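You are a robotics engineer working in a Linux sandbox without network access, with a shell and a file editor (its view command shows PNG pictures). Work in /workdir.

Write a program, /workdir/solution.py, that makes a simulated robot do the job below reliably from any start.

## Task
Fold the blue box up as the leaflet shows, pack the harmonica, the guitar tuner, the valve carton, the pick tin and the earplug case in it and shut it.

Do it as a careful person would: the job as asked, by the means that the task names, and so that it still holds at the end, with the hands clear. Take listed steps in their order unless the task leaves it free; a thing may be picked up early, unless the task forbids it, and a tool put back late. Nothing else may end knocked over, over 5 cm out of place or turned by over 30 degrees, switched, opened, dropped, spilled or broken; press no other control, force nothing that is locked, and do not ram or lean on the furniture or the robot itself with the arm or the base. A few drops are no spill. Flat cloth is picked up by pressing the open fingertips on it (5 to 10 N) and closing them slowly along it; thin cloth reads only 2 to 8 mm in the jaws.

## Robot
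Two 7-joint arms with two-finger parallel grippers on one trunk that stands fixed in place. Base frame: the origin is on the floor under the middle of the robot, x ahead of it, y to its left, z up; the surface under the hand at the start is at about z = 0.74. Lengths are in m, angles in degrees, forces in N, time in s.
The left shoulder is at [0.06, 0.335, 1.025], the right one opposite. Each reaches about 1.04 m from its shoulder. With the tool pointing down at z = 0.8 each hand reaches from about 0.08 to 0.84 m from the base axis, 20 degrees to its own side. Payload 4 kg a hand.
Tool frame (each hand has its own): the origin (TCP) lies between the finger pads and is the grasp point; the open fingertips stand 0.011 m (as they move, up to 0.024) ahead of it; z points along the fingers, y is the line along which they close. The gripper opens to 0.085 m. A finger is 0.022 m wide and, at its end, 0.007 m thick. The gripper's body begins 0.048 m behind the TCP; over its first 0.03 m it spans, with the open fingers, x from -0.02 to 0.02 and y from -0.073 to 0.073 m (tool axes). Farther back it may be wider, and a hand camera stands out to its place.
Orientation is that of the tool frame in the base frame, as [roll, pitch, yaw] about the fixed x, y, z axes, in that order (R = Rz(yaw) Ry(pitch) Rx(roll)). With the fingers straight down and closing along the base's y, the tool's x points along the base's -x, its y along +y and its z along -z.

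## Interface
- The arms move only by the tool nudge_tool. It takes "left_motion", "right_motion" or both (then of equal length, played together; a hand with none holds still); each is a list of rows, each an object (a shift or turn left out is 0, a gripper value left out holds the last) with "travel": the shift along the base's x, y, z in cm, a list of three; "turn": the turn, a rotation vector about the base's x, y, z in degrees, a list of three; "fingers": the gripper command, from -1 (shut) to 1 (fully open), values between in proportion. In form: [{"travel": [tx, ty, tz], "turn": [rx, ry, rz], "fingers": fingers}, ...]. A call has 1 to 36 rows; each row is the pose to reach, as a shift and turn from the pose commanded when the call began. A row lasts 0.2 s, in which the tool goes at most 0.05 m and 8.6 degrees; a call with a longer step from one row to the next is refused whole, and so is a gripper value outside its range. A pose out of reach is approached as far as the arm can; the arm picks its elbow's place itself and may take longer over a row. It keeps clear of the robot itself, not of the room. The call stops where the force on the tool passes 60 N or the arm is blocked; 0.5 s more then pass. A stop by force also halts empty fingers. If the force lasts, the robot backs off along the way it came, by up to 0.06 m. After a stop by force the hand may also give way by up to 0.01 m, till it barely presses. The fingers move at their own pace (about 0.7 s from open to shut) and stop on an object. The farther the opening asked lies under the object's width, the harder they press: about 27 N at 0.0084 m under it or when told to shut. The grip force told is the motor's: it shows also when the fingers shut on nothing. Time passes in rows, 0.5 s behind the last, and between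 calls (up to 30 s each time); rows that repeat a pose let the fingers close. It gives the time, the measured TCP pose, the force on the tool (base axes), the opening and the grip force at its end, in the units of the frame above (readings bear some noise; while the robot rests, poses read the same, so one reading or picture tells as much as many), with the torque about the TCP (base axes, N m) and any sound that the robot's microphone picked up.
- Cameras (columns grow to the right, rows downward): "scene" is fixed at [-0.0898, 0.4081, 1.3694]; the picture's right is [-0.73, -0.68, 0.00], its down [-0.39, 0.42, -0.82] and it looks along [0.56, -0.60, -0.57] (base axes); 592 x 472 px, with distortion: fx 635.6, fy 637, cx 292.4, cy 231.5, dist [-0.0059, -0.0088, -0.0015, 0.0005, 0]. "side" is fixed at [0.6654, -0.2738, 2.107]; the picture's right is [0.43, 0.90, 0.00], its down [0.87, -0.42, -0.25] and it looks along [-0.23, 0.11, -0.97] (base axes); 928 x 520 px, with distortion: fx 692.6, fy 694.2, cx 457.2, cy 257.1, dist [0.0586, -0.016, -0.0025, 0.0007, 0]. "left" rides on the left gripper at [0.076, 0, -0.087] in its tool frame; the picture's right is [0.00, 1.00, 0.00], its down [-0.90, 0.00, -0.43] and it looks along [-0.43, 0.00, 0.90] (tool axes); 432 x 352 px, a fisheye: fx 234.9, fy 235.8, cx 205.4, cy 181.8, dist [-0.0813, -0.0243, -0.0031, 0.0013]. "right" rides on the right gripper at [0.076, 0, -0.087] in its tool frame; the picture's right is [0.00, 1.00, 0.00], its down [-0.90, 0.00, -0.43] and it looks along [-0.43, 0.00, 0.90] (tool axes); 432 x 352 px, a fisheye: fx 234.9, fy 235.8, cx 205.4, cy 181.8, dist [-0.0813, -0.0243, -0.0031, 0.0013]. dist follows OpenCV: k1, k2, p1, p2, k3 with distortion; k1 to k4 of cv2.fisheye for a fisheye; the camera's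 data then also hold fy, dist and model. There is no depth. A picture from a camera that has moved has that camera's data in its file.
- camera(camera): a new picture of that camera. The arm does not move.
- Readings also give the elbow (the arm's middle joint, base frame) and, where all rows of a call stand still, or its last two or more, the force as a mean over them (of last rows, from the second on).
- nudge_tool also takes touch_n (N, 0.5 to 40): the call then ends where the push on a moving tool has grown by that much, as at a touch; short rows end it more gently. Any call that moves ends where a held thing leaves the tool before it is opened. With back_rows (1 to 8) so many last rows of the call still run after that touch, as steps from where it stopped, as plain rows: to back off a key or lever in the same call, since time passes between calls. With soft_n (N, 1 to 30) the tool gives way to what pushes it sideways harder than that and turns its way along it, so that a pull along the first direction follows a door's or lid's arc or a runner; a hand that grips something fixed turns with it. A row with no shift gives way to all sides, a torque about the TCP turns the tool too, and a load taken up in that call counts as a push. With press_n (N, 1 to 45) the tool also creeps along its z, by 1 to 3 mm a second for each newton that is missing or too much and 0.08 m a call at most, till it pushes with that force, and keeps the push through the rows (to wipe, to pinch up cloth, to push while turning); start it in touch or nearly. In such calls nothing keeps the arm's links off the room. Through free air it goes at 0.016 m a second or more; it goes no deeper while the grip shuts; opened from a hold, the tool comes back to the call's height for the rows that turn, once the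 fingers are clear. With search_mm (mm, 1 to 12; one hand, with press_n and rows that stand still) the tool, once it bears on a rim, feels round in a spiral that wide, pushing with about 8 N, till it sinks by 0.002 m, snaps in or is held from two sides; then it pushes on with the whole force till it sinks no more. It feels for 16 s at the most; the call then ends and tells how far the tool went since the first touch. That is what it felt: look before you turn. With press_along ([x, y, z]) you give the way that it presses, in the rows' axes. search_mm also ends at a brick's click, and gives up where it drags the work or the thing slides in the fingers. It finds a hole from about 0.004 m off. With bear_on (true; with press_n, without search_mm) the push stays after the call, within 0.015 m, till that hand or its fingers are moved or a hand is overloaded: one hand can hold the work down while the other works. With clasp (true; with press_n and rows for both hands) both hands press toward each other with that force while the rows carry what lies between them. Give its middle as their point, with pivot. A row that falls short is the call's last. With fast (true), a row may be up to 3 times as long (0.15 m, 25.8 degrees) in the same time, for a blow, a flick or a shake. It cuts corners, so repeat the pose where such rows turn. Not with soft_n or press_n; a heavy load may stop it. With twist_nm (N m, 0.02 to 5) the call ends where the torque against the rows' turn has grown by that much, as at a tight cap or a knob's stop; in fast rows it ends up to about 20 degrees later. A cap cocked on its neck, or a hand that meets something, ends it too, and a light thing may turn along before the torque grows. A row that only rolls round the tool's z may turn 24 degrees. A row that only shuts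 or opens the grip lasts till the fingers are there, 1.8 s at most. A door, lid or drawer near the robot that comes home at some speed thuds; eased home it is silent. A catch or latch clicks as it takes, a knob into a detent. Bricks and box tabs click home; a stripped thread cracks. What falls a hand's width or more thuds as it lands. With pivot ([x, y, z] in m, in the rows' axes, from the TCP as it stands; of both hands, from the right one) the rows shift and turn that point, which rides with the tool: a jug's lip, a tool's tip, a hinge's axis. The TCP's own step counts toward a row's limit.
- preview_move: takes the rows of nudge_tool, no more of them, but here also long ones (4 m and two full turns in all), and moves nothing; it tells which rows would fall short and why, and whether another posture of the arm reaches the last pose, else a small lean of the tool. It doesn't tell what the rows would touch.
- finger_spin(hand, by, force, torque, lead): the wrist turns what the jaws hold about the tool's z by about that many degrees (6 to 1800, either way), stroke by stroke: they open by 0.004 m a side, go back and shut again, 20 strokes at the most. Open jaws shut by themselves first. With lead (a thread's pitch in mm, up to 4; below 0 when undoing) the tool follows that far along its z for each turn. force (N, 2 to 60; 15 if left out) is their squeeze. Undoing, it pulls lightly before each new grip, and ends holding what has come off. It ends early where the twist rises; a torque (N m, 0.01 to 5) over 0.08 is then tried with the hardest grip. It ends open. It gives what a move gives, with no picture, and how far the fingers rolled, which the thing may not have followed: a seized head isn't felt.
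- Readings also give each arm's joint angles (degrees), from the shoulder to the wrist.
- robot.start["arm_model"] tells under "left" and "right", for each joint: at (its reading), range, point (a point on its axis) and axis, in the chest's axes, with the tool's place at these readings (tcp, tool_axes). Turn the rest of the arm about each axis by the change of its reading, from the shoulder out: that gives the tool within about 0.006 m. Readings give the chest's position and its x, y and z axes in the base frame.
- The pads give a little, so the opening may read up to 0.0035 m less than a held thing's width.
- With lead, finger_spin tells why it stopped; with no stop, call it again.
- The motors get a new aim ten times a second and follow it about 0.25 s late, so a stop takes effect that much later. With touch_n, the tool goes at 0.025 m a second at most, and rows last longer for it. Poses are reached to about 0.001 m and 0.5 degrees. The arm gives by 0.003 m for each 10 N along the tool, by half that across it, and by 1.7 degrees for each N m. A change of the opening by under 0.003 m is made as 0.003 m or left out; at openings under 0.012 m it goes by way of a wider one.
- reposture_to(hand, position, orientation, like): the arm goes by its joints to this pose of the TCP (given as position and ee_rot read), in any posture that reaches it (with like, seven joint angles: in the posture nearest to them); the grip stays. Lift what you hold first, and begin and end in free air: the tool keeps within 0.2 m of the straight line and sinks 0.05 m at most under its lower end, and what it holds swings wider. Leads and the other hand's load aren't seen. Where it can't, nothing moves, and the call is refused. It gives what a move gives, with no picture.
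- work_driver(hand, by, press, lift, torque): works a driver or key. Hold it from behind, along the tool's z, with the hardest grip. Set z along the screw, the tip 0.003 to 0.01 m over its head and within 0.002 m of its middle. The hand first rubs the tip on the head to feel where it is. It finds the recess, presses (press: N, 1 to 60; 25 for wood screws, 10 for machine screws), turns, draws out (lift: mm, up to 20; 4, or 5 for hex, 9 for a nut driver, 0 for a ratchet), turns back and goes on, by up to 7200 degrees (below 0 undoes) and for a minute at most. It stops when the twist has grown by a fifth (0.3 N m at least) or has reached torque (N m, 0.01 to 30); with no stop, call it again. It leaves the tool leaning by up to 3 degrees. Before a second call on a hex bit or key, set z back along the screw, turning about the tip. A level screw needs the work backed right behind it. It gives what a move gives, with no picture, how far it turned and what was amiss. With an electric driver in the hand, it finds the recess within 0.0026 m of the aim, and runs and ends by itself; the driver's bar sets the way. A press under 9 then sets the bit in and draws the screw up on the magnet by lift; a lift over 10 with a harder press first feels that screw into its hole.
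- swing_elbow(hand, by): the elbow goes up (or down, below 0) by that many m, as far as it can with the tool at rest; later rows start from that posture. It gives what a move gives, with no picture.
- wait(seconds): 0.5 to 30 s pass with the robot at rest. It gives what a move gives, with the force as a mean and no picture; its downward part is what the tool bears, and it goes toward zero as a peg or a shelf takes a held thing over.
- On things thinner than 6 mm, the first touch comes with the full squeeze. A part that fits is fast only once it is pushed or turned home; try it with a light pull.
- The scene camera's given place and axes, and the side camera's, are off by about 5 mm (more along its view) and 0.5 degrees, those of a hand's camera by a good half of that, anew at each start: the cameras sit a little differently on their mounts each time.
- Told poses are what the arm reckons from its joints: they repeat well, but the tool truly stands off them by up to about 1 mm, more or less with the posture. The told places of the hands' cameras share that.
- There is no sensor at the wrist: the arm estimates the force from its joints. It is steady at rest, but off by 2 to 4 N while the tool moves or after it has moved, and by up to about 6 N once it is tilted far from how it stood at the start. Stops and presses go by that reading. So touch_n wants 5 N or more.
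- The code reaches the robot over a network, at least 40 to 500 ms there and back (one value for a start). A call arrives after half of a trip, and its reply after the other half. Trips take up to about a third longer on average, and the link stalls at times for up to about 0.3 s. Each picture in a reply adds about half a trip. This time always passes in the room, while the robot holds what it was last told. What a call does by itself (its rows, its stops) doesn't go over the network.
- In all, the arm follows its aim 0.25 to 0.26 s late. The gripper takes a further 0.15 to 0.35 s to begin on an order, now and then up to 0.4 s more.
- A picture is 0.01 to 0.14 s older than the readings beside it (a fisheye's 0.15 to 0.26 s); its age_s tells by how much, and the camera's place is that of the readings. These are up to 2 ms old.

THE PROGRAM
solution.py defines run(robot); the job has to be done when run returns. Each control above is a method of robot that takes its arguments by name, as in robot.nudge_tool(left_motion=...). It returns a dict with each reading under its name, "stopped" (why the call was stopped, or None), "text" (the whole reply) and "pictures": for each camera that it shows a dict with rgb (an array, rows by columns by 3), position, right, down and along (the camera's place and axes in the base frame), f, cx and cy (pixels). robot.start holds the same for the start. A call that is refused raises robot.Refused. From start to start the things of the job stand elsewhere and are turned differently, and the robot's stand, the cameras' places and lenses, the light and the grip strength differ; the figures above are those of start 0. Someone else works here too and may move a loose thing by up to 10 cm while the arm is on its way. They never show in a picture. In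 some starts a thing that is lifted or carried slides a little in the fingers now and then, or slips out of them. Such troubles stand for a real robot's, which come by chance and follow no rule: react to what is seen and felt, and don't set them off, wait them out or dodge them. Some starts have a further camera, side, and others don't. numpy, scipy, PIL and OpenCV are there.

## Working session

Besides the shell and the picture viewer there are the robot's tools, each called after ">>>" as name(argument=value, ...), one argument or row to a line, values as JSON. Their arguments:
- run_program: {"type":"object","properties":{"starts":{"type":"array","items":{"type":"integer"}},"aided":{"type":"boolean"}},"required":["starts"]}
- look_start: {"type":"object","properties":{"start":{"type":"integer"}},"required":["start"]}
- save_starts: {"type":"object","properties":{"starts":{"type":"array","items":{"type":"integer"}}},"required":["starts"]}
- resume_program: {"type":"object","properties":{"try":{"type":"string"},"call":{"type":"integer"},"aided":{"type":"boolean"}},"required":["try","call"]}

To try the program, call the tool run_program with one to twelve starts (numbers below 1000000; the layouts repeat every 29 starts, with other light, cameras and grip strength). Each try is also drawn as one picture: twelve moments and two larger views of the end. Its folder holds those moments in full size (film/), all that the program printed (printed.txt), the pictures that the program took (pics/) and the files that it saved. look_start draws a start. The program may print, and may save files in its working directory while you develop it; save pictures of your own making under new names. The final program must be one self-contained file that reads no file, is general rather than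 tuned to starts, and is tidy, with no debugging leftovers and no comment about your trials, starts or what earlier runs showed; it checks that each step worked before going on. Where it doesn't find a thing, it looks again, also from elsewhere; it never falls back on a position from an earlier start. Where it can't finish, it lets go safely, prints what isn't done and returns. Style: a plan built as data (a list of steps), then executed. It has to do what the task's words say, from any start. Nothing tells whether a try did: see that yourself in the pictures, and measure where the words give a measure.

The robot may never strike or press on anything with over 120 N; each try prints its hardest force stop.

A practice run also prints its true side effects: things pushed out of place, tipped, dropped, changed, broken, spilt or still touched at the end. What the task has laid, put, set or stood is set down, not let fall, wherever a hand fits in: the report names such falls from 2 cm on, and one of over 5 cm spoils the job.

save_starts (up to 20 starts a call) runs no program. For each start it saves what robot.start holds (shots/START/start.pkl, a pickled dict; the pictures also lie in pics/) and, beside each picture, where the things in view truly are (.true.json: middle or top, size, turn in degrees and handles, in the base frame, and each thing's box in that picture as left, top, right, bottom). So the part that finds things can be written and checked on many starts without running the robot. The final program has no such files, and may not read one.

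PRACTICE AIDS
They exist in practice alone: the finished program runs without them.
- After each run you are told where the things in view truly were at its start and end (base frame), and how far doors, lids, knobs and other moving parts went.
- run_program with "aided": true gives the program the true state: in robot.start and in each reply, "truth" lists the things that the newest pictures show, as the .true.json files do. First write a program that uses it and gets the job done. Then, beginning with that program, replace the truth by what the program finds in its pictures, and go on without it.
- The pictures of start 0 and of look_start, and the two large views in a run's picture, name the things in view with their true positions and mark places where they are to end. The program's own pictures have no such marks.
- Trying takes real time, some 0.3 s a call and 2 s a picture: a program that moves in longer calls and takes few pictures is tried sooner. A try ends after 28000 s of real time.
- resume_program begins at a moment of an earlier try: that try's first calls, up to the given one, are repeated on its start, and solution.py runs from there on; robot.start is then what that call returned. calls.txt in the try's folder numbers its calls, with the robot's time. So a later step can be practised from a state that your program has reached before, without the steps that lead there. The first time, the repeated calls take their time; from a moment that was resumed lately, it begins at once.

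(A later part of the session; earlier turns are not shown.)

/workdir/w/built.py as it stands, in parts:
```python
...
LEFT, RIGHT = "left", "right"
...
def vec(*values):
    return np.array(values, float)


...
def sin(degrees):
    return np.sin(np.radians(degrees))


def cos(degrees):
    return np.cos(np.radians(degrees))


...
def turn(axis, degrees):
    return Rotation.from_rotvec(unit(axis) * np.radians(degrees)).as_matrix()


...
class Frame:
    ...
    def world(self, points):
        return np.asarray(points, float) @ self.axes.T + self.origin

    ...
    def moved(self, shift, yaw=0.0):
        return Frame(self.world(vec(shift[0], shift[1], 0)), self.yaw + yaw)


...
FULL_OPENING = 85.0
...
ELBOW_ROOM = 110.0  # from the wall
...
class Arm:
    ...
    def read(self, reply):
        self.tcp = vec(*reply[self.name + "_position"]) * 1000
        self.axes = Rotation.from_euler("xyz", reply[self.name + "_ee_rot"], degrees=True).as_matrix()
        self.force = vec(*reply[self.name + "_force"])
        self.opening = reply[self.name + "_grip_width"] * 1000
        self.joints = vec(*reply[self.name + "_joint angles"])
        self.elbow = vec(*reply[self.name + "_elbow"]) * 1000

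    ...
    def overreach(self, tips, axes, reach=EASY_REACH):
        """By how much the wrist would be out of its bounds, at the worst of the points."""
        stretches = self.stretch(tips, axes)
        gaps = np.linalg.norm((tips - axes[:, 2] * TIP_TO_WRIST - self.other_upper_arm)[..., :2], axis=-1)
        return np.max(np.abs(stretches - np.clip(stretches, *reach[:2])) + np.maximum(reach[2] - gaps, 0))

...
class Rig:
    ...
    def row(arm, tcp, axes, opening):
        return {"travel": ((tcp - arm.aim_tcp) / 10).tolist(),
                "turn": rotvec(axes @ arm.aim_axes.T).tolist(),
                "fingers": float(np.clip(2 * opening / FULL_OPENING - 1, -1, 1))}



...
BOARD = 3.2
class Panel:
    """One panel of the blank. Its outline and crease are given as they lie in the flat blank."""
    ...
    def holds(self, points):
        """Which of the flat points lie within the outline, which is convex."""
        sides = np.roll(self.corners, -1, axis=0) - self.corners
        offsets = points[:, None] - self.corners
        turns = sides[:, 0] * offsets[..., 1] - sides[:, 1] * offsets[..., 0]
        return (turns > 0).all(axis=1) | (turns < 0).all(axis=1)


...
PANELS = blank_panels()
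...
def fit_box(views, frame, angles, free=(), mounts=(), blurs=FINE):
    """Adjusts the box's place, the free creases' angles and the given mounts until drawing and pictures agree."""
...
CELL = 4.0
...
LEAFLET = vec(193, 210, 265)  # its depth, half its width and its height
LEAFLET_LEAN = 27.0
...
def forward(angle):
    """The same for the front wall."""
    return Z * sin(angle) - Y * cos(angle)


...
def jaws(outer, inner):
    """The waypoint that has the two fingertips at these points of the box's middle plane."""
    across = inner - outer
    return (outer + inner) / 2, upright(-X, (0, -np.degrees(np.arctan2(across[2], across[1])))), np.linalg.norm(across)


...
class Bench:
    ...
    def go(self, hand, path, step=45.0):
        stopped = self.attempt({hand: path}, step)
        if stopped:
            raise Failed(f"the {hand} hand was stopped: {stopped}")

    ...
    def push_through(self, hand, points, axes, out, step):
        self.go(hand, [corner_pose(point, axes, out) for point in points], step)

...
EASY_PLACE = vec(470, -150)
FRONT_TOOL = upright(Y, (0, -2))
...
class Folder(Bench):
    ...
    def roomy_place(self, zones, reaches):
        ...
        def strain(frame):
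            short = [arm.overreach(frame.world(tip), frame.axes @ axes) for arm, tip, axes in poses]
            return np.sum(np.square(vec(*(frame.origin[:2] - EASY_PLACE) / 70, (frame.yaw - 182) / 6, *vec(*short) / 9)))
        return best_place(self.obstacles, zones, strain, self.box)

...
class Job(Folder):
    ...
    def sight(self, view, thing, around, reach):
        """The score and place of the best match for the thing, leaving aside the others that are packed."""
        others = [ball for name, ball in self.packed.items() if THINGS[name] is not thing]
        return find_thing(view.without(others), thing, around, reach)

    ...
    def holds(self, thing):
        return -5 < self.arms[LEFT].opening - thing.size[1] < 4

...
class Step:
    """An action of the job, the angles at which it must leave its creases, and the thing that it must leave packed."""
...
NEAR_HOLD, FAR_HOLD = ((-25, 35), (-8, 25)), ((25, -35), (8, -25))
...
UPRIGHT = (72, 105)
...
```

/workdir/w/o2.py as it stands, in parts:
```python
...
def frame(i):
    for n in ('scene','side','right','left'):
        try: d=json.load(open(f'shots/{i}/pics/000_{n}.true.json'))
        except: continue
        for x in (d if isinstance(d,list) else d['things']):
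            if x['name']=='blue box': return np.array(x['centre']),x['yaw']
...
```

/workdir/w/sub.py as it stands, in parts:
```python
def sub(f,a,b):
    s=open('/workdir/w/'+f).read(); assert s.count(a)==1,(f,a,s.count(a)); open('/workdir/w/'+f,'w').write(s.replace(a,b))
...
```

```bash
cd /workdir/w; sed -n 1300,1600p built.py
```

```text
CARRY_HEIGHT = 74.0
OPEN_TABLE = vec(0, -230, 0)
WALLS = vec(100, 86)  # half the box's outer size
FREE_FLOOR = vec(-85, -64), vec(85, 72)  # the corners of what the wings and the flap leave free


class Job(Folder):
    def __init__(self, robot):
        super().__init__(robot)
        self.handled, self.packed = set(), {}

    # -- keeping off the leaflet

    def over(self, hand, tip, axes, opening=0.0, height=SAFE_HEIGHT):
        """The same path, but round the leaflet's corner where one end of it lies beside the leaflet."""
        path = super().over(hand, tip, axes, opening, height)
        if hand == LEFT and self.leaflet:
            ends = self.leaflet.local(self.box.world([self.tip(hand), tip]))
            beside = [y for x, y, _ in ends if x > -110 and y > LEAFLET[1]]
            if len(beside) == 1:
                corner = vec(-110, max(beside[0], LEAFLET[1] + 110), path[-3][0][2])
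                path[-3] = (self.box.local(self.leaflet.world(corner)), *path[-3][1:])
        return path

    def easier(self, spot, heading):
        """The heading or its opposite, in the box frame: the one that suits the wrist and keeps the camera off the leaflet."""
        def cost(axes):
            gap = leaflet_gap(self.leaflet, spot + axes @ CAMERA_FROM_TIP)
            return abs(self.arms[LEFT].roll(spot, axes)) + min(5 * max(55 - gap, 0), 120)
        return min((heading, -heading), key=lambda way: cost(upright(way))) @ self.box.axes

    # -- finding things

    def sight(self, view, thing, around, reach):
        """The score and place of the best match for the thing, leaving aside the others that are packed."""
        others = [ball for name, ball in self.packed.items() if THINGS[name] is not thing]
        return find_thing(view.without(others), thing, around, reach)

    def look_closely(self, thing, top):
        """The thing's top as seen from right above, or None. Each look puts the lamps' glare elsewhere."""
        for axis, aside in ((0, 0), (1, 0), (0, -70), (1, -70)):
            heading = self.easier(top.origin, top.axes[:, axis])
            view = self.view_of(LEFT, self.box.local(top.origin + X * aside), heading, 230, FULL_OPENING)
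            score, seen = self.sight(view, thing, top.origin, 120)
            if score > 1 and np.linalg.norm(seen.origin - top.origin) < 40:
                return seen
            if score > 0.6:
                top = seen
            elif aside:
                break
        return None

    def search(self, thing):
        """Looks over the table until the thing is seen."""
        for spot, heading in SEARCH:
            target = vec(*spot, TABLE + thing.size[2])
            view = self.view_of(LEFT, self.box.local(target), heading @ self.box.axes, 380)
            for _ in range(2):
                score, candidate = self.sight(view, thing, target, 300)
                if score < 0.6:
                    break
                top = self.look_closely(thing, candidate)
                if top:
                    return top
                view = view.without([vec(*candidate.origin, 35)])
        raise Failed("it is not in sight")

    def is_inside(self, top):
        return (abs(self.box.local(top.origin)[:2]) < WALLS).all()

    def find_inside(self, thing):
        """The thing's top if the last pictures show it in the box. It lies at the level on which both agree best."""
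        def agreement(matches):
            (first, here), (second, there) = matches
            return first + second - min(np.linalg.norm(here.origin - there.origin) / 10, 2.5)
        levels = [[self.sight(view, thing, self.box.world(Z * (BOARD + level + thing.size[2])), 100) for view in self.views]
                  for level in (0, 10, 20)]
        score, top = max(max(levels, key=agreement), key=lambda match: match[0])
        return top if score > 0.8 and self.is_inside(top) else None

    def extent(self, top, halves):
        """How far a rectangle that is turned like the top reaches along the box's x and y."""
        return np.abs(self.box.axes.T @ top.axes)[:2, :2] @ halves

    def way_to_free_floor(self, thing, top, room=(0, 0)):
        """The shift that takes a thing in the box out of the lid's way and gives it room toward the sides and the front."""
        middle, halves = self.box.local(top.origin)[:2], self.extent(top, thing.size[:2] / 2)
        room = np.maximum(room, halves)
        return vec(*np.clip(middle, FREE_FLOOR[0] + room, FREE_FLOOR[1] - (room[0], halves[1])) - middle, 0)

    def way_off_walls(self, thing, top):
        """The shift that the thing needs for the gripper to fit between it and the walls of the box."""
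        middle, span = self.box.local(top.origin), self.extent(top, (16, thing.size[1] / 2 + 42))
        if self.is_inside(top):
            return self.way_to_free_floor(thing, top, span - 11)
        return -Y * max(middle[1] + WALLS[1] + span[1], 0) * (abs(middle[0]) < WALLS[0] + span[0])

    def is_packed(self, name):
        """Whether the hand has left the thing in the box, and the last pictures show it off the walls."""
        thing = THINGS[name]
        top = self.find_inside(thing) if name in self.handled else None
        if top and np.linalg.norm(self.way_to_free_floor(thing, top)) < 5:
            self.packed[name] = vec(*top.origin, min(thing.size[:2]) / 2 + 4)
        return name in self.packed

    # -- moving things

    def draw(self, top, shift):
        """Draws a thing away from what is in the fingers' way, with the shut fingers pressed on its top."""
        spot, way = self.box.local(top.origin), unit(shift)
        self.hover(LEFT, vec(*spot[:2], 55), upright(self.easier(top.origin, self.box.axes @ way), way[:2] * 10))
        self.attempt({LEFT: [(vec(*spot[:2], 10),)]}, step=4, touch_n=7)
        self.go(LEFT, [(self.aim(LEFT) - Z * 2,), (self.aim(LEFT) - Z * 2 + shift,)], step=6)
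        self.go(LEFT, [(self.tip(LEFT) + Z * 30,)], step=15)

    def hover_over(self, thing, top):
        """Brings the open fingers over the thing, which may be moved meanwhile. Returns its top as last seen."""
        missed = False
        for _ in range(5):
            middle, shift = self.box.local(top.origin), self.way_off_walls(thing, top)
            if shift.any():
                shift += unit(shift) * 8
                self.draw(top, shift)
                seen = Frame(self.box.world(middle + shift), top.yaw)
            else:
                self.hover(LEFT, middle + Z * 45, upright(self.easier(top.origin, top.axes[:, 0])), FULL_OPENING)
                score, seen = self.sight(self.rig.view(LEFT), thing, top.origin, 120)
                if score < 0.6:
                    seen = top
                if np.linalg.norm(seen.origin - top.origin) < 6 and (score > 0.6 or missed):
                    return top
                missed = score < 0.6
            top = self.look_closely(thing, seen) or self.search(thing)
        raise Failed("the fingers do not get over it")

    def take(self, thing, top):
        """Grips the thing. Returns the pose of the grip."""
        top, width = self.hover_over(thing, top), thing.size[1]
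        middle, axes = self.box.local(top.origin), self.axes(LEFT)
        grip = vec(*middle[:2], GRIP_HEIGHT + BOARD * self.is_inside(top))
        self.go(LEFT, [(middle + Z * 25, None, width + 14)] * 2 + [(middle + Z * 12,)], step=20)
        blocked = self.attempt({LEFT: [(grip,)]}, step=5, touch_n=8)
        if self.tip(LEFT)[2] > grip[2] + 6 and not self.is_inside(top):
            along = axes[:, 0] * (1, 1, 0)
            self.draw(top, along * np.copysign(50, along @ (OPEN_TABLE - middle)))
            raise Failed("the fingers met something on the way down")
        if blocked:
            self.go(LEFT, [(self.tip(LEFT) + Z * 2,)])
        self.go(LEFT, [(None, None, width - 9)] * 4)
        if not self.holds(thing):
            raise Failed("it is not in the fingers")
        return grip, axes

    def holds(self, thing):
        return -5 < self.arms[LEFT].opening - thing.size[1] < 4

    def carry(self, grip, axes):
        self.go(LEFT, [(self.aim(LEFT) + Z * 8,)], step=4)
        self.go(LEFT, self.over(LEFT, vec(*grip[:2], CARRY_HEIGHT), axes, None, CARRY_HEIGHT), step=20)

    def set_down(self, thing, grip):
        self.go(LEFT, [(grip + Z * 34,)], step=12)
        self.attempt({LEFT: [(grip - Z * 2,)]}, step=4, touch_n=6)
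        self.go(LEFT, [(None, None, thing.size[1] + 7)] * 3)
        self.go(LEFT, [(vec(*grip[:2], CARRY_HEIGHT),)], step=15)

    def pack(self, name):
        """Puts the thing at its place in the box, or back where it was if the hand is stopped on the way."""
        thing, (spot, heading) = THINGS[name], PLACES[name]
        stray = self.find_inside(thing)
        if stray:
            self.handled.add(name)
        self.hover(RIGHT, *RIGHT_ASIDE, height=160)
        source, goal = self.take(thing, stray or self.search(thing)), vec(*spot, BOARD + GRIP_HEIGHT)
        try:
            self.carry(goal, upright(heading))
            if not self.holds(thing):
                raise Failed("it has slipped out of the fingers")
        except Failed:
            if self.holds(thing):
                self.carry(*source)
                self.set_down(thing, source[0])
            raise
        self.set_down(thing, goal)
        self.handled.add(name)

    def clear_walls(self):
        """Draws inward whatever has come to lie where the wings or the flap must go."""
        for thing in THINGS.values():
            top = self.find_inside(thing)
            shift = self.way_to_free_floor(thing, top) if top else np.zeros(3)
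            if shift.any():
                self.hover(RIGHT, *RIGHT_ASIDE, height=160)
                self.draw(top, shift + unit(shift) * 5)


# ---------------------------------------------------------------------------- the plan

class Step:
    """An action of the job, the angles at which it must leave its creases, and the thing that it must leave packed."""

    def __init__(self, what, action, *arguments, creases=None, implied=None, packs=None):
        self.what, self.action, self.arguments = what, action, arguments
        self.creases, self.implied, self.packs = creases or {}, implied or {}, packs

    def faults(self, job):
        faults = [f"the {name} stands at {job.angle(name):.0f} degrees" for name, (least, most) in self.creases.items()
                  if not least <= job.angle(name) <= most]
        if self.packs and not job.is_packed(self.packs):
            faults.append("it is not seen in its place")
        return faults


# What a stage needs: zones of the box frame on bare table (x from, x to, y from, y to, weight), and poses in reach.
FLAT_ENDS = [(-145, 75, 150, 340, 1), (-100, 85, -200, -150, 1)]
ROOM_FOR_FAR_SIDE = ([(-195, 105, -145, 145, 1), (-216, -198, -145, 145, 0.1), *FLAT_ENDS],
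                     [(LEFT, (25, -35, 0), (8, -25)), (RIGHT, (-170, 0, 0), (0, 0)), (RIGHT, (97, 0, 24), (0, 0))])
ROOM_FOR_WALLS = ([(-160, 105, -145, 145, 1), (108, 144, -140, -110, 0.2), (-36, 36, -236, -206, 1), *FLAT_ENDS],
                  [(LEFT, (0, -100, 50), (0, -2)), (LEFT, (-131, -125, 9), (0, -3)), (RIGHT, (105, 125, 9), (7, 0)),
                   (RIGHT, (-131, 125, 9), (-7, 0))])
ROOM_FOR_ROLL = ([(-115, 105, -150, 145, 1), (-145, 75, 150, 340, 1)],
                 [(LEFT, (0, -72, 24), (0, 2)), (RIGHT, (68, -85, 50), (0, 32)), (RIGHT, (0, 30, 0), (0, 25))])
BEHIND_LID = [(-60, 60, 305, 420, 0.5), (-30, 30, 425, 470, 0.3)]
ROOM_FOR_FAR_WING = ([(-115, 108, -100, 145, 1), (-212, 90, 150, 300, 1), (-80, 60, 305, 345, 1)],
                     [(LEFT, (25, 195, 0), (0, -32)), (RIGHT, (-155, 226, 0), (0, 0))])
ROOM_FOR_LID = ([(-140, 112, -90, 300, 1), (-130, 90, -146, -96, 0.5), *BEHIND_LID],
                [(LEFT, (0, 205, 0), (0, -32)), (LEFT, (-20, 49, 8), (0, -4)), (RIGHT, (155, 226, 0), (2, 8))])
# Where the idle hand holds the card down, and how it leans.
NEAR_HOLD, FAR_HOLD = ((-25, 35), (-8, 25)), ((25, -35), (8, -25))
BETWEEN_EARS = (0, -35), (0, -27)
LID_LEAN = (0, -28)
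UPRIGHT = (72, 105)

PLAN = [
    Step("find the blank", Job.survey),
    Step("fold up the near side", Job.fold_panel, "near side", LEFT, NEAR_HOLD, 153, 25, creases={"near side": UPRIGHT}),
    Step("make room for the far side", Job.slide, *ROOM_FOR_FAR_SIDE),
    Step("fold up the far side", Job.fold_panel, "far side", RIGHT, FAR_HOLD, 153, 25, creases={"far side": UPRIGHT}),
    Step("make room for the ears", Job.slide, *ROOM_FOR_WALLS),
    Step("turn in the far back ear", Job.fold_ear, -1, 1, RIGHT, FAR_HOLD, creases={"far back ear": UPRIGHT}),
    Step("turn in the near back ear", Job.fold_ear, 1, 1, RIGHT, FAR_HOLD, creases={"near back ear": UPRIGHT}),
    Step("turn in the far front ear", Job.fold_ear, -1, -1, LEFT, FRONT_HOLD, creases={"far front ear": UPRIGHT}),
    Step("turn in the near front ear", Job.fold_ear, 1, -1, LEFT, FRONT_HOLD, creases={"near front ear": UPRIGHT}),
    Step("make room for the front wall", Job.slide, *ROOM_FOR_WALLS),
    Step("stand the near side upright", Job.right_side, 1, LEFT, FRONT_HOLD, creases={"near side": (80, 98)}),
    Step("stand the far side upright", Job.right_side, -1, RIGHT, BETWEEN_EARS, creases={"far side": (80, 98)}),
    Step("crease the inner wall", Job.crease_roll, creases={"inner wall": (60, 120)}),
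    Step("fold up the front wall", Job.raise_front, creases={"front wall": (24, 60)}),
    Step("make room for the roll", Job.slide, *ROOM_FOR_ROLL),
    Step("roll the inner wall in and lock it", Job.roll_front,
         creases={"front wall": (82, 98)}, implied={"wall top": 90.0, "inner wall": 90.0}),
    Step("make room for the far wing", Job.slide, *ROOM_FOR_FAR_WING),
    Step("fold up the far wing", Job.fold_panel, "far wing", RIGHT, ((25, 195), LID_LEAN), 164, 25,
         creases={"far wing": (84, 110)}),
    Step("make room for the lid", Job.slide, *ROOM_FOR_LID),
    Step("fold up the near wing", Job.fold_panel, "near wing", RIGHT, ((-25, 195), LID_LEAN), 164, 25,
         creases={"near wing": (84, 110)}),
    Step("fold up the flap", Job.fold_panel, "flap", RIGHT, ((0, 205), LID_LEAN), 98, 0.5, creases={"flap": (32, 72)}),
    Step("fold up the back wall", Job.raise_back, creases={"back wall": (24, 54)}),
    *[Step(f"pack the {name}", Job.pack, name, packs=name) for name in PLACES],
    Step("keep the things off the walls", Job.clear_walls),
    Step("shut the lid", Job.shut, creases={"back wall": (80, 98), "lid": (82, 100)},
         implied={"flap": 88.0}),
]
TRIES = 4


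def carry_out(job, step):
    """Does a step and looks whether it worked, a few times if need be. Returns whether it did."""
    for _ in range(TRIES):
        troubles = []
        try:
            step.action(job, *step.arguments)
        except Failed as failure:
            troubles = [str(failure)]
        try:
            job.inspect(step.creases, step.implied)
        except Failed as failure:
            print(f"{step.what}: {'; '.join(troubles + [str(failure)])}")
            return False
        faults = step.faults(job)
        if not faults and (step.creases or step.packs or not troubles):
            return True
        print(f"{step.what}: {'; '.join(troubles + faults)}")
    return False


def run(robot):
    job = Job(robot)
    for number, step in enumerate(PLAN):
        if not carry_out(job, step):
            print("Not done:", ", ".join(step.what for step in PLAN[number:]))
            return
    print("The box is folded, packed and shut.")
```

```bash
cd /workdir/w; awk 'length>120 {print FILENAME":"FNR": "length": "$0}' m[1-7]_*.py
python - <<'E'
import ast,re,collections
src=open('built.py').read()
t=ast.parse(src)
defs=[]
for n in ast.walk(t):
    if isinstance(n,(ast.FunctionDef,ast.ClassDef)): defs.append(n.name)
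for n in t.body:
    if isinstance(n,ast.Assign):
        for x in n.targets:
            for y in ast.walk(x):
                if isinstance(y,ast.Name): defs.append(y.id)
for d in sorted(set(defs)):
    if len(re.findall(r'\b'+d+r'\b',src))<2: print('unused',d)
# unused locals / params
for f in ast.walk(t):
    if isinstance(f,ast.FunctionDef):
        st={n.id for n in ast.walk(f) if isinstance(n,ast.Name) and isinstance(n.ctx,ast.Store)}|{a.arg for a in f.args.args}
        ld={n.id for n in ast.walk(f) if isinstance(n,ast.Name) and isinstance(n.ctx,ast.Load)}
        u=st-ld-{'_','self'}
        if u: print(f.name,u)
# attributes set but never read
at=collections.Counter(); 
for n in ast.walk(t):
    if isinstance(n,ast.Attribute): at[(n.attr,type(n.ctx).__name__)]+=1
print([a for (a,c) in at if c=='Store' and (a,'Load') not in at])
E
```

```text
m1_rig.py:234: 121:         self.wall = min(right.elbow[1] - 25, right.shoulder[1] - 90) - ELBOW_ROOM  # its y, a safe guess until it is seen
m2_vision.py:47: 126:         panels[side] = Panel("floor", (sx * 96.6, 0), (sx, 0), at((96.6, -78.2), (149.6, -78.2), (149.6, 78.2), (96.6, 78.2)))
m2_vision.py:189: 124:                         hidden = (part > 0) & (part < 1) & PANELS[other].holds((near + part[:, None] * (far - near))[:, :2])
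m2_vision.py:301: 122:         corners = [np.rint((polygon @ turn(Z, yaw)[1::-1, :2].T) / CELL + reach).astype(np.int32) for polygon in polygons]
m2_vision.py:352: 126:     outside = (np.maximum(z * sin(LEAFLET_LEAN) - x * cos(LEAFLET_LEAN), x - LEAFLET[0]), abs(y) - LEAFLET[1], z - LEAFLET[2])
m2_vision.py:378: 127:     best = min((best.moved((x, y), yaw) for x in range(-12, 13, 4) for y in range(-12, 13, 4) for yaw in (-3, 0, 3)), key=cost)
m3_things.py:65: 123:         slopes = [np.linalg.norm(cv2.Sobel(image, -1, *order, scale=1 / (8 * cell)), axis=2) for order in ((1, 0), (0, 1))]
m4_job.py:169: 122:                 box, angles = fit_box(self.views, box, angles, [name for name in angles if name not in held], blurs=blurs)
m5_fold.py:53: 121:             return np.sum(np.square(vec(*(frame.origin[:2] - EASY_PLACE) / 70, (frame.yaw - 182) / 6, *vec(*short) / 9)))
m5_fold.py:151: 121:             self.push_through(LEFT, [hinge + length * forward(a) + strain for a in range(4, 53, 4)], FRONT_TOOL, -Y, 4.5)
m5_fold.py:180: 124:         self.go(LEFT, [jaws(outer, outer + wide) for outer in (hinge + 38 * forward(a) for a in (45, 60, 75, 88))], step=10)
m5_fold.py:193: 121:         """Keeps both hands pressing the roll down until its tabs have clicked, and a while longer to flatten its top."""
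m6_pack.py:37: 127:         """The heading or its opposite, in the box frame: the one that suits the wrist and keeps the camera off the leaflet."""
m6_pack.py:87: 124:         levels = [[self.sight(view, thing, self.box.world(Z * (BOARD + level + thing.size[2])), 100) for view in self.views]
m6_pack.py:97: 124:         """The shift that takes a thing in the box out of the lid's way and gives it room toward the sides and the front."""
m7_plan.py:42: 121:     Step("fold up the near side", Job.fold_panel, "near side", LEFT, NEAR_HOLD, 153, 25, creases={"near side": UPRIGHT}),
unused run
[]
```

```bash
cd /workdir/w; cp -r /workdir/w /workdir/w_bak_1000 2>/dev/null; cat sub.py; python - <<'E'
from sub import sub
sub('m1_rig.py','''        self.wall = min(right.elbow[1] - 25, right.shoulder[1] - 90) - ELBOW_ROOM  # its y, a safe guess until it is seen
''','''        self.wall = min(right.elbow[1] - 25, right.shoulder[1] - 90) - ELBOW_ROOM  # a safe y, until it is seen
''')
sub('m1_rig.py','''"fingers": float(np.clip(2 * opening / FULL_OPENING - 1, -1, 1))}

''','''"fingers": float(np.clip(2 * opening / FULL_OPENING - 1, -1, 1))}
''')
sub('m2_vision.py','''        panels[side] = Panel("floor", (sx * 96.6, 0), (sx, 0), at((96.6, -78.2), (149.6, -78.2), (149.6, 78.2), (96.6, 78.2)))
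''','''        panels[side] = Panel("floor", (sx * 96.6, 0), (sx, 0), at(
            (96.6, -78.2), (149.6, -78.2), (149.6, 78.2), (96.6, 78.2)))
''')
sub('m2_vision.py','''                        hidden = (part > 0) & (part < 1) & PANELS[other].holds((near + part[:, None] * (far - near))[:, :2])
''','''                        crossings = (near + part[:, None] * (far - near))[:, :2]
                        hidden = (part > 0) & (part < 1) & PANELS[other].holds(crossings)
''')
sub('m2_vision.py','''        corners = [np.rint((polygon @ turn(Z, yaw)[1::-1, :2].T) / CELL + reach).astype(np.int32) for polygon in polygons]
''','''        to_cells = turn(Z, yaw)[1::-1, :2].T / CELL
        corners = [np.rint(polygon @ to_cells + reach).astype(np.int32) for polygon in polygons]
''')
sub('m2_vision.py','''    outside = (np.maximum(z * sin(LEAFLET_LEAN) - x * cos(LEAFLET_LEAN), x - LEAFLET[0]), abs(y) - LEAFLET[1], z - LEAFLET[2])
''','''    before = z * sin(LEAFLET_LEAN) - x * cos(LEAFLET_LEAN)
    outside = np.maximum(before, x - LEAFLET[0]), abs(y) - LEAFLET[1], z - LEAFLET[2]
''')
sub('m2_vision.py','''    best = min((best.moved((x, y), yaw) for x in range(-12, 13, 4) for y in range(-12, 13, 4) for yaw in (-3, 0, 3)), key=cost)
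''','''    best = min((best.moved((x, y), yaw) for x in range(-12, 13, 4) for y in range(-12, 13, 4)
                for yaw in (-3, 0, 3)), key=cost)
''')
sub('m3_things.py','''        slopes = [np.linalg.norm(cv2.Sobel(image, -1, *order, scale=1 / (8 * cell)), axis=2) for order in ((1, 0), (0, 1))]
''','''        slopes = [np.linalg.norm(cv2.Sobel(image, -1, *order, scale=1 / (8 * cell)), axis=2)
                  for order in ((1, 0), (0, 1))]
''')
sub('m4_job.py','''                box, angles = fit_box(self.views, box, angles, [name for name in angles if name not in held], blurs=blurs)
''','''                free = [name for name in angles if name not in held]
                box, angles = fit_box(self.views, box, angles, free, blurs=blurs)
''')
sub('m5_fold.py','''            short = [arm.overreach(frame.world(tip), frame.axes @ axes) for arm, tip, axes in poses]
            return np.sum(np.square(vec(*(frame.origin[:2] - EASY_PLACE) / 70, (frame.yaw - 182) / 6, *vec(*short) / 9)))
''','''            short = [arm.overreach(frame.world(tip), frame.axes @ axes) / 9 for arm, tip, axes in poses]
            return np.sum(np.square([*(frame.origin[:2] - EASY_PLACE) / 70, (frame.yaw - 182) / 6, *short]))
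''')
sub('m5_fold.py','''            self.push_through(LEFT, [hinge + length * forward(a) + strain for a in range(4, 53, 4)], FRONT_TOOL, -Y, 4.5)
''','''            arc = [hinge + length * forward(a) + strain for a in range(4, 53, 4)]
            self.push_through(LEFT, arc, FRONT_TOOL, -Y, 4.5)
''')
sub('m5_fold.py','''        self.go(LEFT, [jaws(outer, outer + wide) for outer in (hinge + 38 * forward(a) for a in (45, 60, 75, 88))], step=10)
''','''        rising = [hinge + 38 * forward(a) for a in (45, 60, 75, 88)]
        self.go(LEFT, [jaws(outer, outer + wide) for outer in rising], step=10)
''')
sub('m5_fold.py','''"""Keeps both hands pressing the roll down until its tabs have clicked, and a while longer to flatten its top."""''','''"""Presses the roll down with both hands until its tabs have clicked, and a while longer to flatten its top."""''')
sub('m6_pack.py','''"""The heading or its opposite, in the box frame: the one that suits the wrist and keeps the camera off the leaflet."""''','''"""The heading or its opposite, in the box frame: which suits the wrist and keeps the camera off the leaflet."""''')
sub('m6_pack.py','''        levels = [[self.sight(view, thing, self.box.world(Z * (BOARD + level + thing.size[2])), 100) for view in self.views]
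                  for level in (0, 10, 20)]
''','''        middles = [self.box.world(Z * (BOARD + level + thing.size[2])) for level in (0, 10, 20)]
        levels = [[self.sight(view, thing, middle, 100) for view in self.views] for middle in middles]
''')
sub('m6_pack.py','''"""The shift that takes a thing in the box out of the lid's way and gives it room toward the sides and the front."""''','''"""The shift that takes a thing in the box out of the lid's way, with room toward the sides and the front."""''')
sub('m7_plan.py','''    Step("fold up the near side", Job.fold_panel, "near side", LEFT, NEAR_HOLD, 153, 25, creases={"near side": UPRIGHT}),
''','''    Step("fold up the near side", Job.fold_panel, "near side", LEFT, NEAR_HOLD, 153, 25,
         creases={"near side": UPRIGHT}),
''')
sub('m7_plan.py','''    Step("fold up the far side", Job.fold_panel, "far side", RIGHT, FAR_HOLD, 153, 25, creases={"far side": UPRIGHT}),
''','''    Step("fold up the far side", Job.fold_panel, "far side", RIGHT, FAR_HOLD, 153, 25,
         creases={"far side": UPRIGHT}),
''')
sub('m7_plan.py','''    Step("shut the lid", Job.shut, creases={"back wall": (80, 98), "lid": (82, 100)},
         implied={"flap": 88.0}),
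''','''    Step("shut the lid", Job.shut, creases={"back wall": (80, 98), "lid": (82, 100)}, implied={"flap": 88.0}),
''')
E
python -c "import dev"; awk 'length>120 {print FILENAME":"FNR": "length": "$0}' built.py; grep -n -A3 'fingers": float' built.py; cp built.py ../solution.py; cd ..; python -c "import solution; print(len(solution.PLAN))"; ls runs | tail -5
```

```text
def sub(f,a,b):
    s=open('/workdir/w/'+f).read(); assert s.count(a)==1,(f,a,s.count(a)); open('/workdir/w/'+f,'w').write(s.replace(a,b))
def between(f,a,b,new):
    s=open('/workdir/w/'+f).read(); i=s.index(a); j=s.index(b,i) if b else len(s); open('/workdir/w/'+f,'w').write(s[:i]+new+s[j:])
323:                "fingers": float(np.clip(2 * opening / FULL_OPENING - 1, -1, 1))}
324-
325-
326-# ---------------------------------------------------------------------------- the box as a model
29
068_start77
069_start54
070_start76
071_start54
072_start76
```

>>> run_program(
  starts=[203,204,205,206,207,208,209,210,211,212,213,214],
  aided=false,
)

```text
start 203: the program ran to its end; ended at 766 s after 300 calls; force stops 1, the hardest at 60 N; side effects: none; picture: runs/073_start203/film.png
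truly, at the start (base frame, m): blue box middle [0.476, -0.194, 0.741], turned 161.0 degrees; harmonica middle [0.475, 0.194, 0.749], turned -141.0 degrees; blue box inside top [0.475, -0.196, 0.743], turned 161.0 degrees; guitar tuner middle [0.574, 0.054, 0.748], turned -70.0 degrees; valve carton middle [0.4, 0.049, 0.752], turned -171.0 degrees; pick tin middle [0.271, -0.041, 0.749], turned -9.0 degrees; earplug case middle [0.495, 0.074, 0.749], turned 32.0 degrees; blue box left side middle [0.592, -0.233, 0.741], turned to 0.0 degrees (shut 90.0, open 0.0); blue box back wall middle [0.441, -0.297, 0.741], turned to -0.0 degrees (shut 90.0, open 0.0); blue box front wall middle [0.51, -0.091, 0.741], turned to -0.0 degrees (shut 90.0, open 0.0); box leaflet middle [0.752, -0.189, 0.873], turned -95.0 degrees; blue box left back ear middle [0.558, -0.335, 0.741], turned to 0.0 degrees (shut 90.0, open 0.0); blue box left front ear middle [0.627, -0.131, 0.741], turned to -0.0 degrees (shut 90.0, open 0.0); blue box wall top middle [0.52, -0.063, 0.741], turned to -0.0 degrees (shut 90.0, open 0.0); blue box right side middle [0.359, -0.155, 0.741], turned to 0.0 degrees (shut 90.0, open 0.0); blue box inner wall middle [0.529, -0.035, 0.741], turned to -0.0 degrees (shut 90.0, open 0.0)
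truly, at the end (base frame, m): blue box middle [0.48, -0.193, 0.741], turned 179.0 degrees; harmonica middle [0.475, 0.194, 0.749], turned -141.0 degrees; blue box inside top [0.48, -0.194, 0.743], turned 179.0 degrees; guitar tuner middle [0.574, 0.054, 0.748], turned -70.0 degrees; valve carton middle [0.4, 0.049, 0.752], turned -171.0 degrees; pick tin middle [0.271, -0.041, 0.749], turned -9.0 degrees; earplug case middle [0.495, 0.074, 0.749], turned 32.0 degrees; blue box wall top middle [0.483, -0.079, 0.786], turned to 59.1 degrees (shut 90.0, open 0.0); blue box inner wall middle [0.482, -0.105, 0.798], turned to 49.5 degrees (shut 90.0, open 0.0); blue box right back ear middle [0.411, -0.27, 0.769], turned to 88.0 degrees (shut 90.0, open 0.0); blue box left back ear middle [0.546, -0.274, 0.769], turned to 86.3 degrees (shut 90.0, open 0.0); blue box front wall middle [0.482, -0.094, 0.762], turned to 51.4 degrees (shut 90.0, open 0.0); blue box right front ear middle [0.414, -0.111, 0.769], turned to 86.6 degrees (shut 90.0, open 0.0); blue box right side middle [0.383, -0.191, 0.768], turned to 89.0 degrees (shut 90.0, open 0.0); blue box left front ear middle [0.55, -0.114, 0.769], turned to 86.9 degrees (shut 90.0, open 0.0); blue box back wall middle [0.478, -0.301, 0.741], turned to -0.0 degrees (shut 90.0, open 0.0)
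truly, parts that move: blue box left side turns from 90 (shut) to 0 (open) degrees: 0 at the start, 0 to 146.8 on the way, 88.3 at the end; blue box back wall turns from 90 (shut) to 0 (open) degrees: -0 at the start, -0 to 0.2 on the way, -0 at the end; blue box front wall turns from 90 (shut) to 0 (open) degrees: -0 at the start, -0.1 to 90.5 on the way, 51.4 at the end; blue box left back ear turns from 90 (shut) to 0 (open) degrees: 0 at the start, -27.9 to 147.1 on the way, 86.3 at the end; blue box left front ear turns from 90 (shut) to 0 (open) degrees: -0 at the start, -27.9 to 146.7 on the way, 86.9 at the end; blue box wall top turns from 90 (shut) to 0 (open) degrees: -0 at the start, -0 to 101.2 on the way, 59.1 at the end; blue box right side turns from 90 (shut) to 0 (open) degrees: 0 at the start, 0 to 147.9 on the way, 89 at the end; blue box inner wall turns from 90 (shut) to 0 (open) degrees: -0 at the start, -0 to 86 on the way, 49.5 at the end
roll the inner wall in and lock it: the front wall stands at 51 degrees
roll the inner wall in and lock it: nothing bears the hand; the front wall stands at 52 degrees
roll the inner wall in and lock it: nothing bears the hand; the front wall stands at 53 degrees
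roll the inner wall in and lock it: nothing bears the hand; the front wall stands at 52 degrees
Not done: roll the inner wall in and lock it, make room for the far wing, fold up the far wing, make room for the lid, fold up the near wing, fold up the flap, fold up the back wall, pack the guitar tuner, pack the valve carton, pack the pick tin, pack the earplug case, pack the harmonica, keep the things off the walls, shut the lid

start 204: the program ran to its end; ended at 1377 s after 511 calls; force stops 0; side effects: none; picture: runs/073_start204/film.png
truly, at the start (base frame, m): blue box middle [0.434, -0.176, 0.741], turned -176.0 degrees; harmonica middle [0.406, 0.305, 0.749], turned 7.0 degrees; blue box inside top [0.434, -0.178, 0.743], turned -176.0 degrees; guitar tuner middle [0.484, 0.14, 0.748], turned -130.0 degrees; valve carton middle [0.27, 0.057, 0.752], turned -149.0 degrees; pick tin middle [0.391, 0.123, 0.749], turned -12.0 degrees; earplug case middle [0.267, 0.257, 0.749], turned -154.0 degrees; blue box left side middle [0.557, -0.167, 0.741], turned to 0.0 degrees (shut 90.0, open 0.0); blue box left back ear middle [0.565, -0.274, 0.741], turned to 0.0 degrees (shut 90.0, open 0.0); blue box left front ear middle [0.549, -0.06, 0.741], turned to -0.0 degrees (shut 90.0, open 0.0); blue box back wall middle [0.442, -0.284, 0.741], turned to -0.0 degrees (shut 90.0, open 0.0); blue box front wall middle [0.426, -0.068, 0.741], turned to -0.0 degrees (shut 90.0, open 0.0); box leaflet middle [0.754, -0.164, 0.873], turned -102.0 degrees; blue box wall top middle [0.424, -0.038, 0.741], turned to -0.0 degrees (shut 90.0, open 0.0); blue box inner wall middle [0.422, -0.009, 0.741], turned to -0.0 degrees (shut 90.0, open 0.0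); blue box right side middle [0.311, -0.185, 0.741], turned to 0.0 degrees (shut 90.0, open 0.0)
truly, at the end (base frame, m): blue box middle [0.456, -0.152, 0.741], turned -177.0 degrees; harmonica middle [0.459, -0.204, 0.752], turned 3.0 degrees; blue box inside top [0.456, -0.154, 0.743], turned -177.0 degrees; guitar tuner middle [0.48, -0.134, 0.751], turned 93.0 degrees; valve carton middle [0.432, -0.138, 0.755], turned -87.0 degrees; pick tin middle [0.394, -0.155, 0.752], turned 93.0 degrees; earplug case middle [0.517, -0.148, 0.752], turned -87.0 degrees; blue box wall top middle [0.451, -0.074, 0.795], turned to 90.3 degrees (shut 90.0, open 0.0); blue box front wall middle [0.451, -0.071, 0.768], turned to 89.5 degrees (shut 90.0, open 0.0); blue box inner wall middle [0.452, -0.077, 0.768], turned to 90.1 degrees (shut 90.0, open 0.0); blue box lid middle [0.456, -0.159, 0.793], turned to 93.1 degrees (shut 90.0, open 0.0); blue box lid flap middle [0.452, -0.082, 0.77], turned to 85.4 degrees (shut 90.0, open 0.0); blue box right front ear middle [0.384, -0.078, 0.768], turned to 89.6 degrees (shut 90.0, open 0.0); blue box left front ear middle [0.519, -0.07, 0.768], turned to 89.6 degrees (shut 90.0, open 0.0); blue box back wall middle [0.46, -0.235, 0.768], turned to 87.7 degrees (shut 90.0, open 0.0); blue box right back ear middle [0.393, -0.234, 0.768], turned to 89.5 degrees (shut 90.0, open 0.0)
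truly, parts that move: blue box left side turns from 90 (shut) to 0 (open) degrees: 0 at the start, 0 to 146.8 on the way, 89.6 at the end; blue box left back ear turns from 90 (shut) to 0 (open) degrees: 0 at the start, -27.9 to 148.9 on the way, 89.5 at the end; blue box left front ear turns from 90 (shut) to 0 (open) degrees: -0 at the start, -27.9 to 146.5 on the way, 89.6 at the end; blue box back wall turns from 90 (shut) to 0 (open) degrees: -0 at the start, -0.6 to 90.3 on the way, 87.7 at the end; blue box front wall turns from 90 (shut) to 0 (open) degrees: -0 at the start, -0.1 to 90.5 on the way, 89.5 at the end; blue box wall top turns from 90 (shut) to 0 (open) degrees: -0 at the start, -0 to 95 on the way, 90.3 at the end; blue box inner wall turns from 90 (shut) to 0 (open) degrees: -0 at the start, -0 to 151.8 on the way, 90.1 at the end; blue box right side turns from 90 (shut) to 0 (open) degrees: 0 at the start, 0 to 146.9 on the way, 89.8 at the end
The box is folded, packed and shut.

start 205: the program ran to its end; ended at 1183 s after 508 calls; force stops 0; side effects: none; picture: runs/073_start205/film.png
truly, at the start (base frame, m): blue box middle [0.366, -0.24, 0.741], turned -179.0 degrees; harmonica middle [0.328, 0.112, 0.749], turned 65.0 degrees; blue box inside top [0.366, -0.242, 0.743], turned -179.0 degrees; guitar tuner middle [0.623, 0.138, 0.748], turned 108.0 degrees; valve carton middle [0.494, 0.063, 0.752], turned -23.0 degrees; pick tin middle [0.389, 0.008, 0.749], turned 167.0 degrees; earplug case middle [0.436, 0.181, 0.749], turned 136.0 degrees; blue box left side middle [0.49, -0.239, 0.741], turned to 0.0 degrees (shut 90.0, open 0.0); blue box left front ear middle [0.488, -0.131, 0.741], turned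 to -0.0 degrees (shut 90.0, open 0.0); blue box left back ear middle [0.491, -0.346, 0.741], turned to 0.0 degrees (shut 90.0, open 0.0); blue box front wall middle [0.365, -0.132, 0.741], turned to -0.0 degrees (shut 90.0, open 0.0); blue box wall top middle [0.364, -0.102, 0.741], turned to -0.0 degrees (shut 90.0, open 0.0); blue box back wall middle [0.368, -0.349, 0.741], turned to -0.0 degrees (shut 90.0, open 0.0); blue box inner wall middle [0.364, -0.073, 0.741], turned to -0.0 degrees (shut 90.0, open 0.0); box leaflet middle [0.788, -0.244, 0.873], turned -83.0 degrees; blue box left lid wing middle [0.482, -0.453, 0.741], turned to 0.0 degrees (shut 90.0, open 0.0)
truly, at the end (base frame, m): blue box middle [0.471, -0.181, 0.741], turned -178.0 degrees; harmonica middle [0.471, -0.233, 0.752], turned -178.0 degrees; blue box inside top [0.471, -0.182, 0.743], turned -178.0 degrees; guitar tuner middle [0.496, -0.163, 0.751], turned 91.0 degrees; valve carton middle [0.448, -0.165, 0.755], turned -87.0 degrees; pick tin middle [0.408, -0.183, 0.752], turned -87.0 degrees; earplug case middle [0.532, -0.178, 0.752], turned 93.0 degrees; blue box wall top middle [0.468, -0.102, 0.794], turned to 90.7 degrees (shut 90.0, open 0.0); blue box front wall middle [0.468, -0.099, 0.768], turned to 89.5 degrees (shut 90.0, open 0.0); blue box lid middle [0.471, -0.188, 0.793], turned to 93.1 degrees (shut 90.0, open 0.0); blue box inner wall middle [0.468, -0.106, 0.768], turned to 89.3 degrees (shut 90.0, open 0.0); blue box lid flap middle [0.468, -0.11, 0.77], turned to 85.9 degrees (shut 90.0, open 0.0); blue box right front ear middle [0.401, -0.105, 0.768], turned to 89.6 degrees (shut 90.0, open 0.0); blue box left front ear middle [0.535, -0.1, 0.768],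 turned to 89.6 degrees (shut 90.0, open 0.0); blue box back wall middle [0.474, -0.263, 0.768], turned to 87.7 degrees (shut 90.0, open 0.0); blue box right back ear middle [0.407, -0.262, 0.768], turned to 89.5 degrees (shut 90.0, open 0.0)
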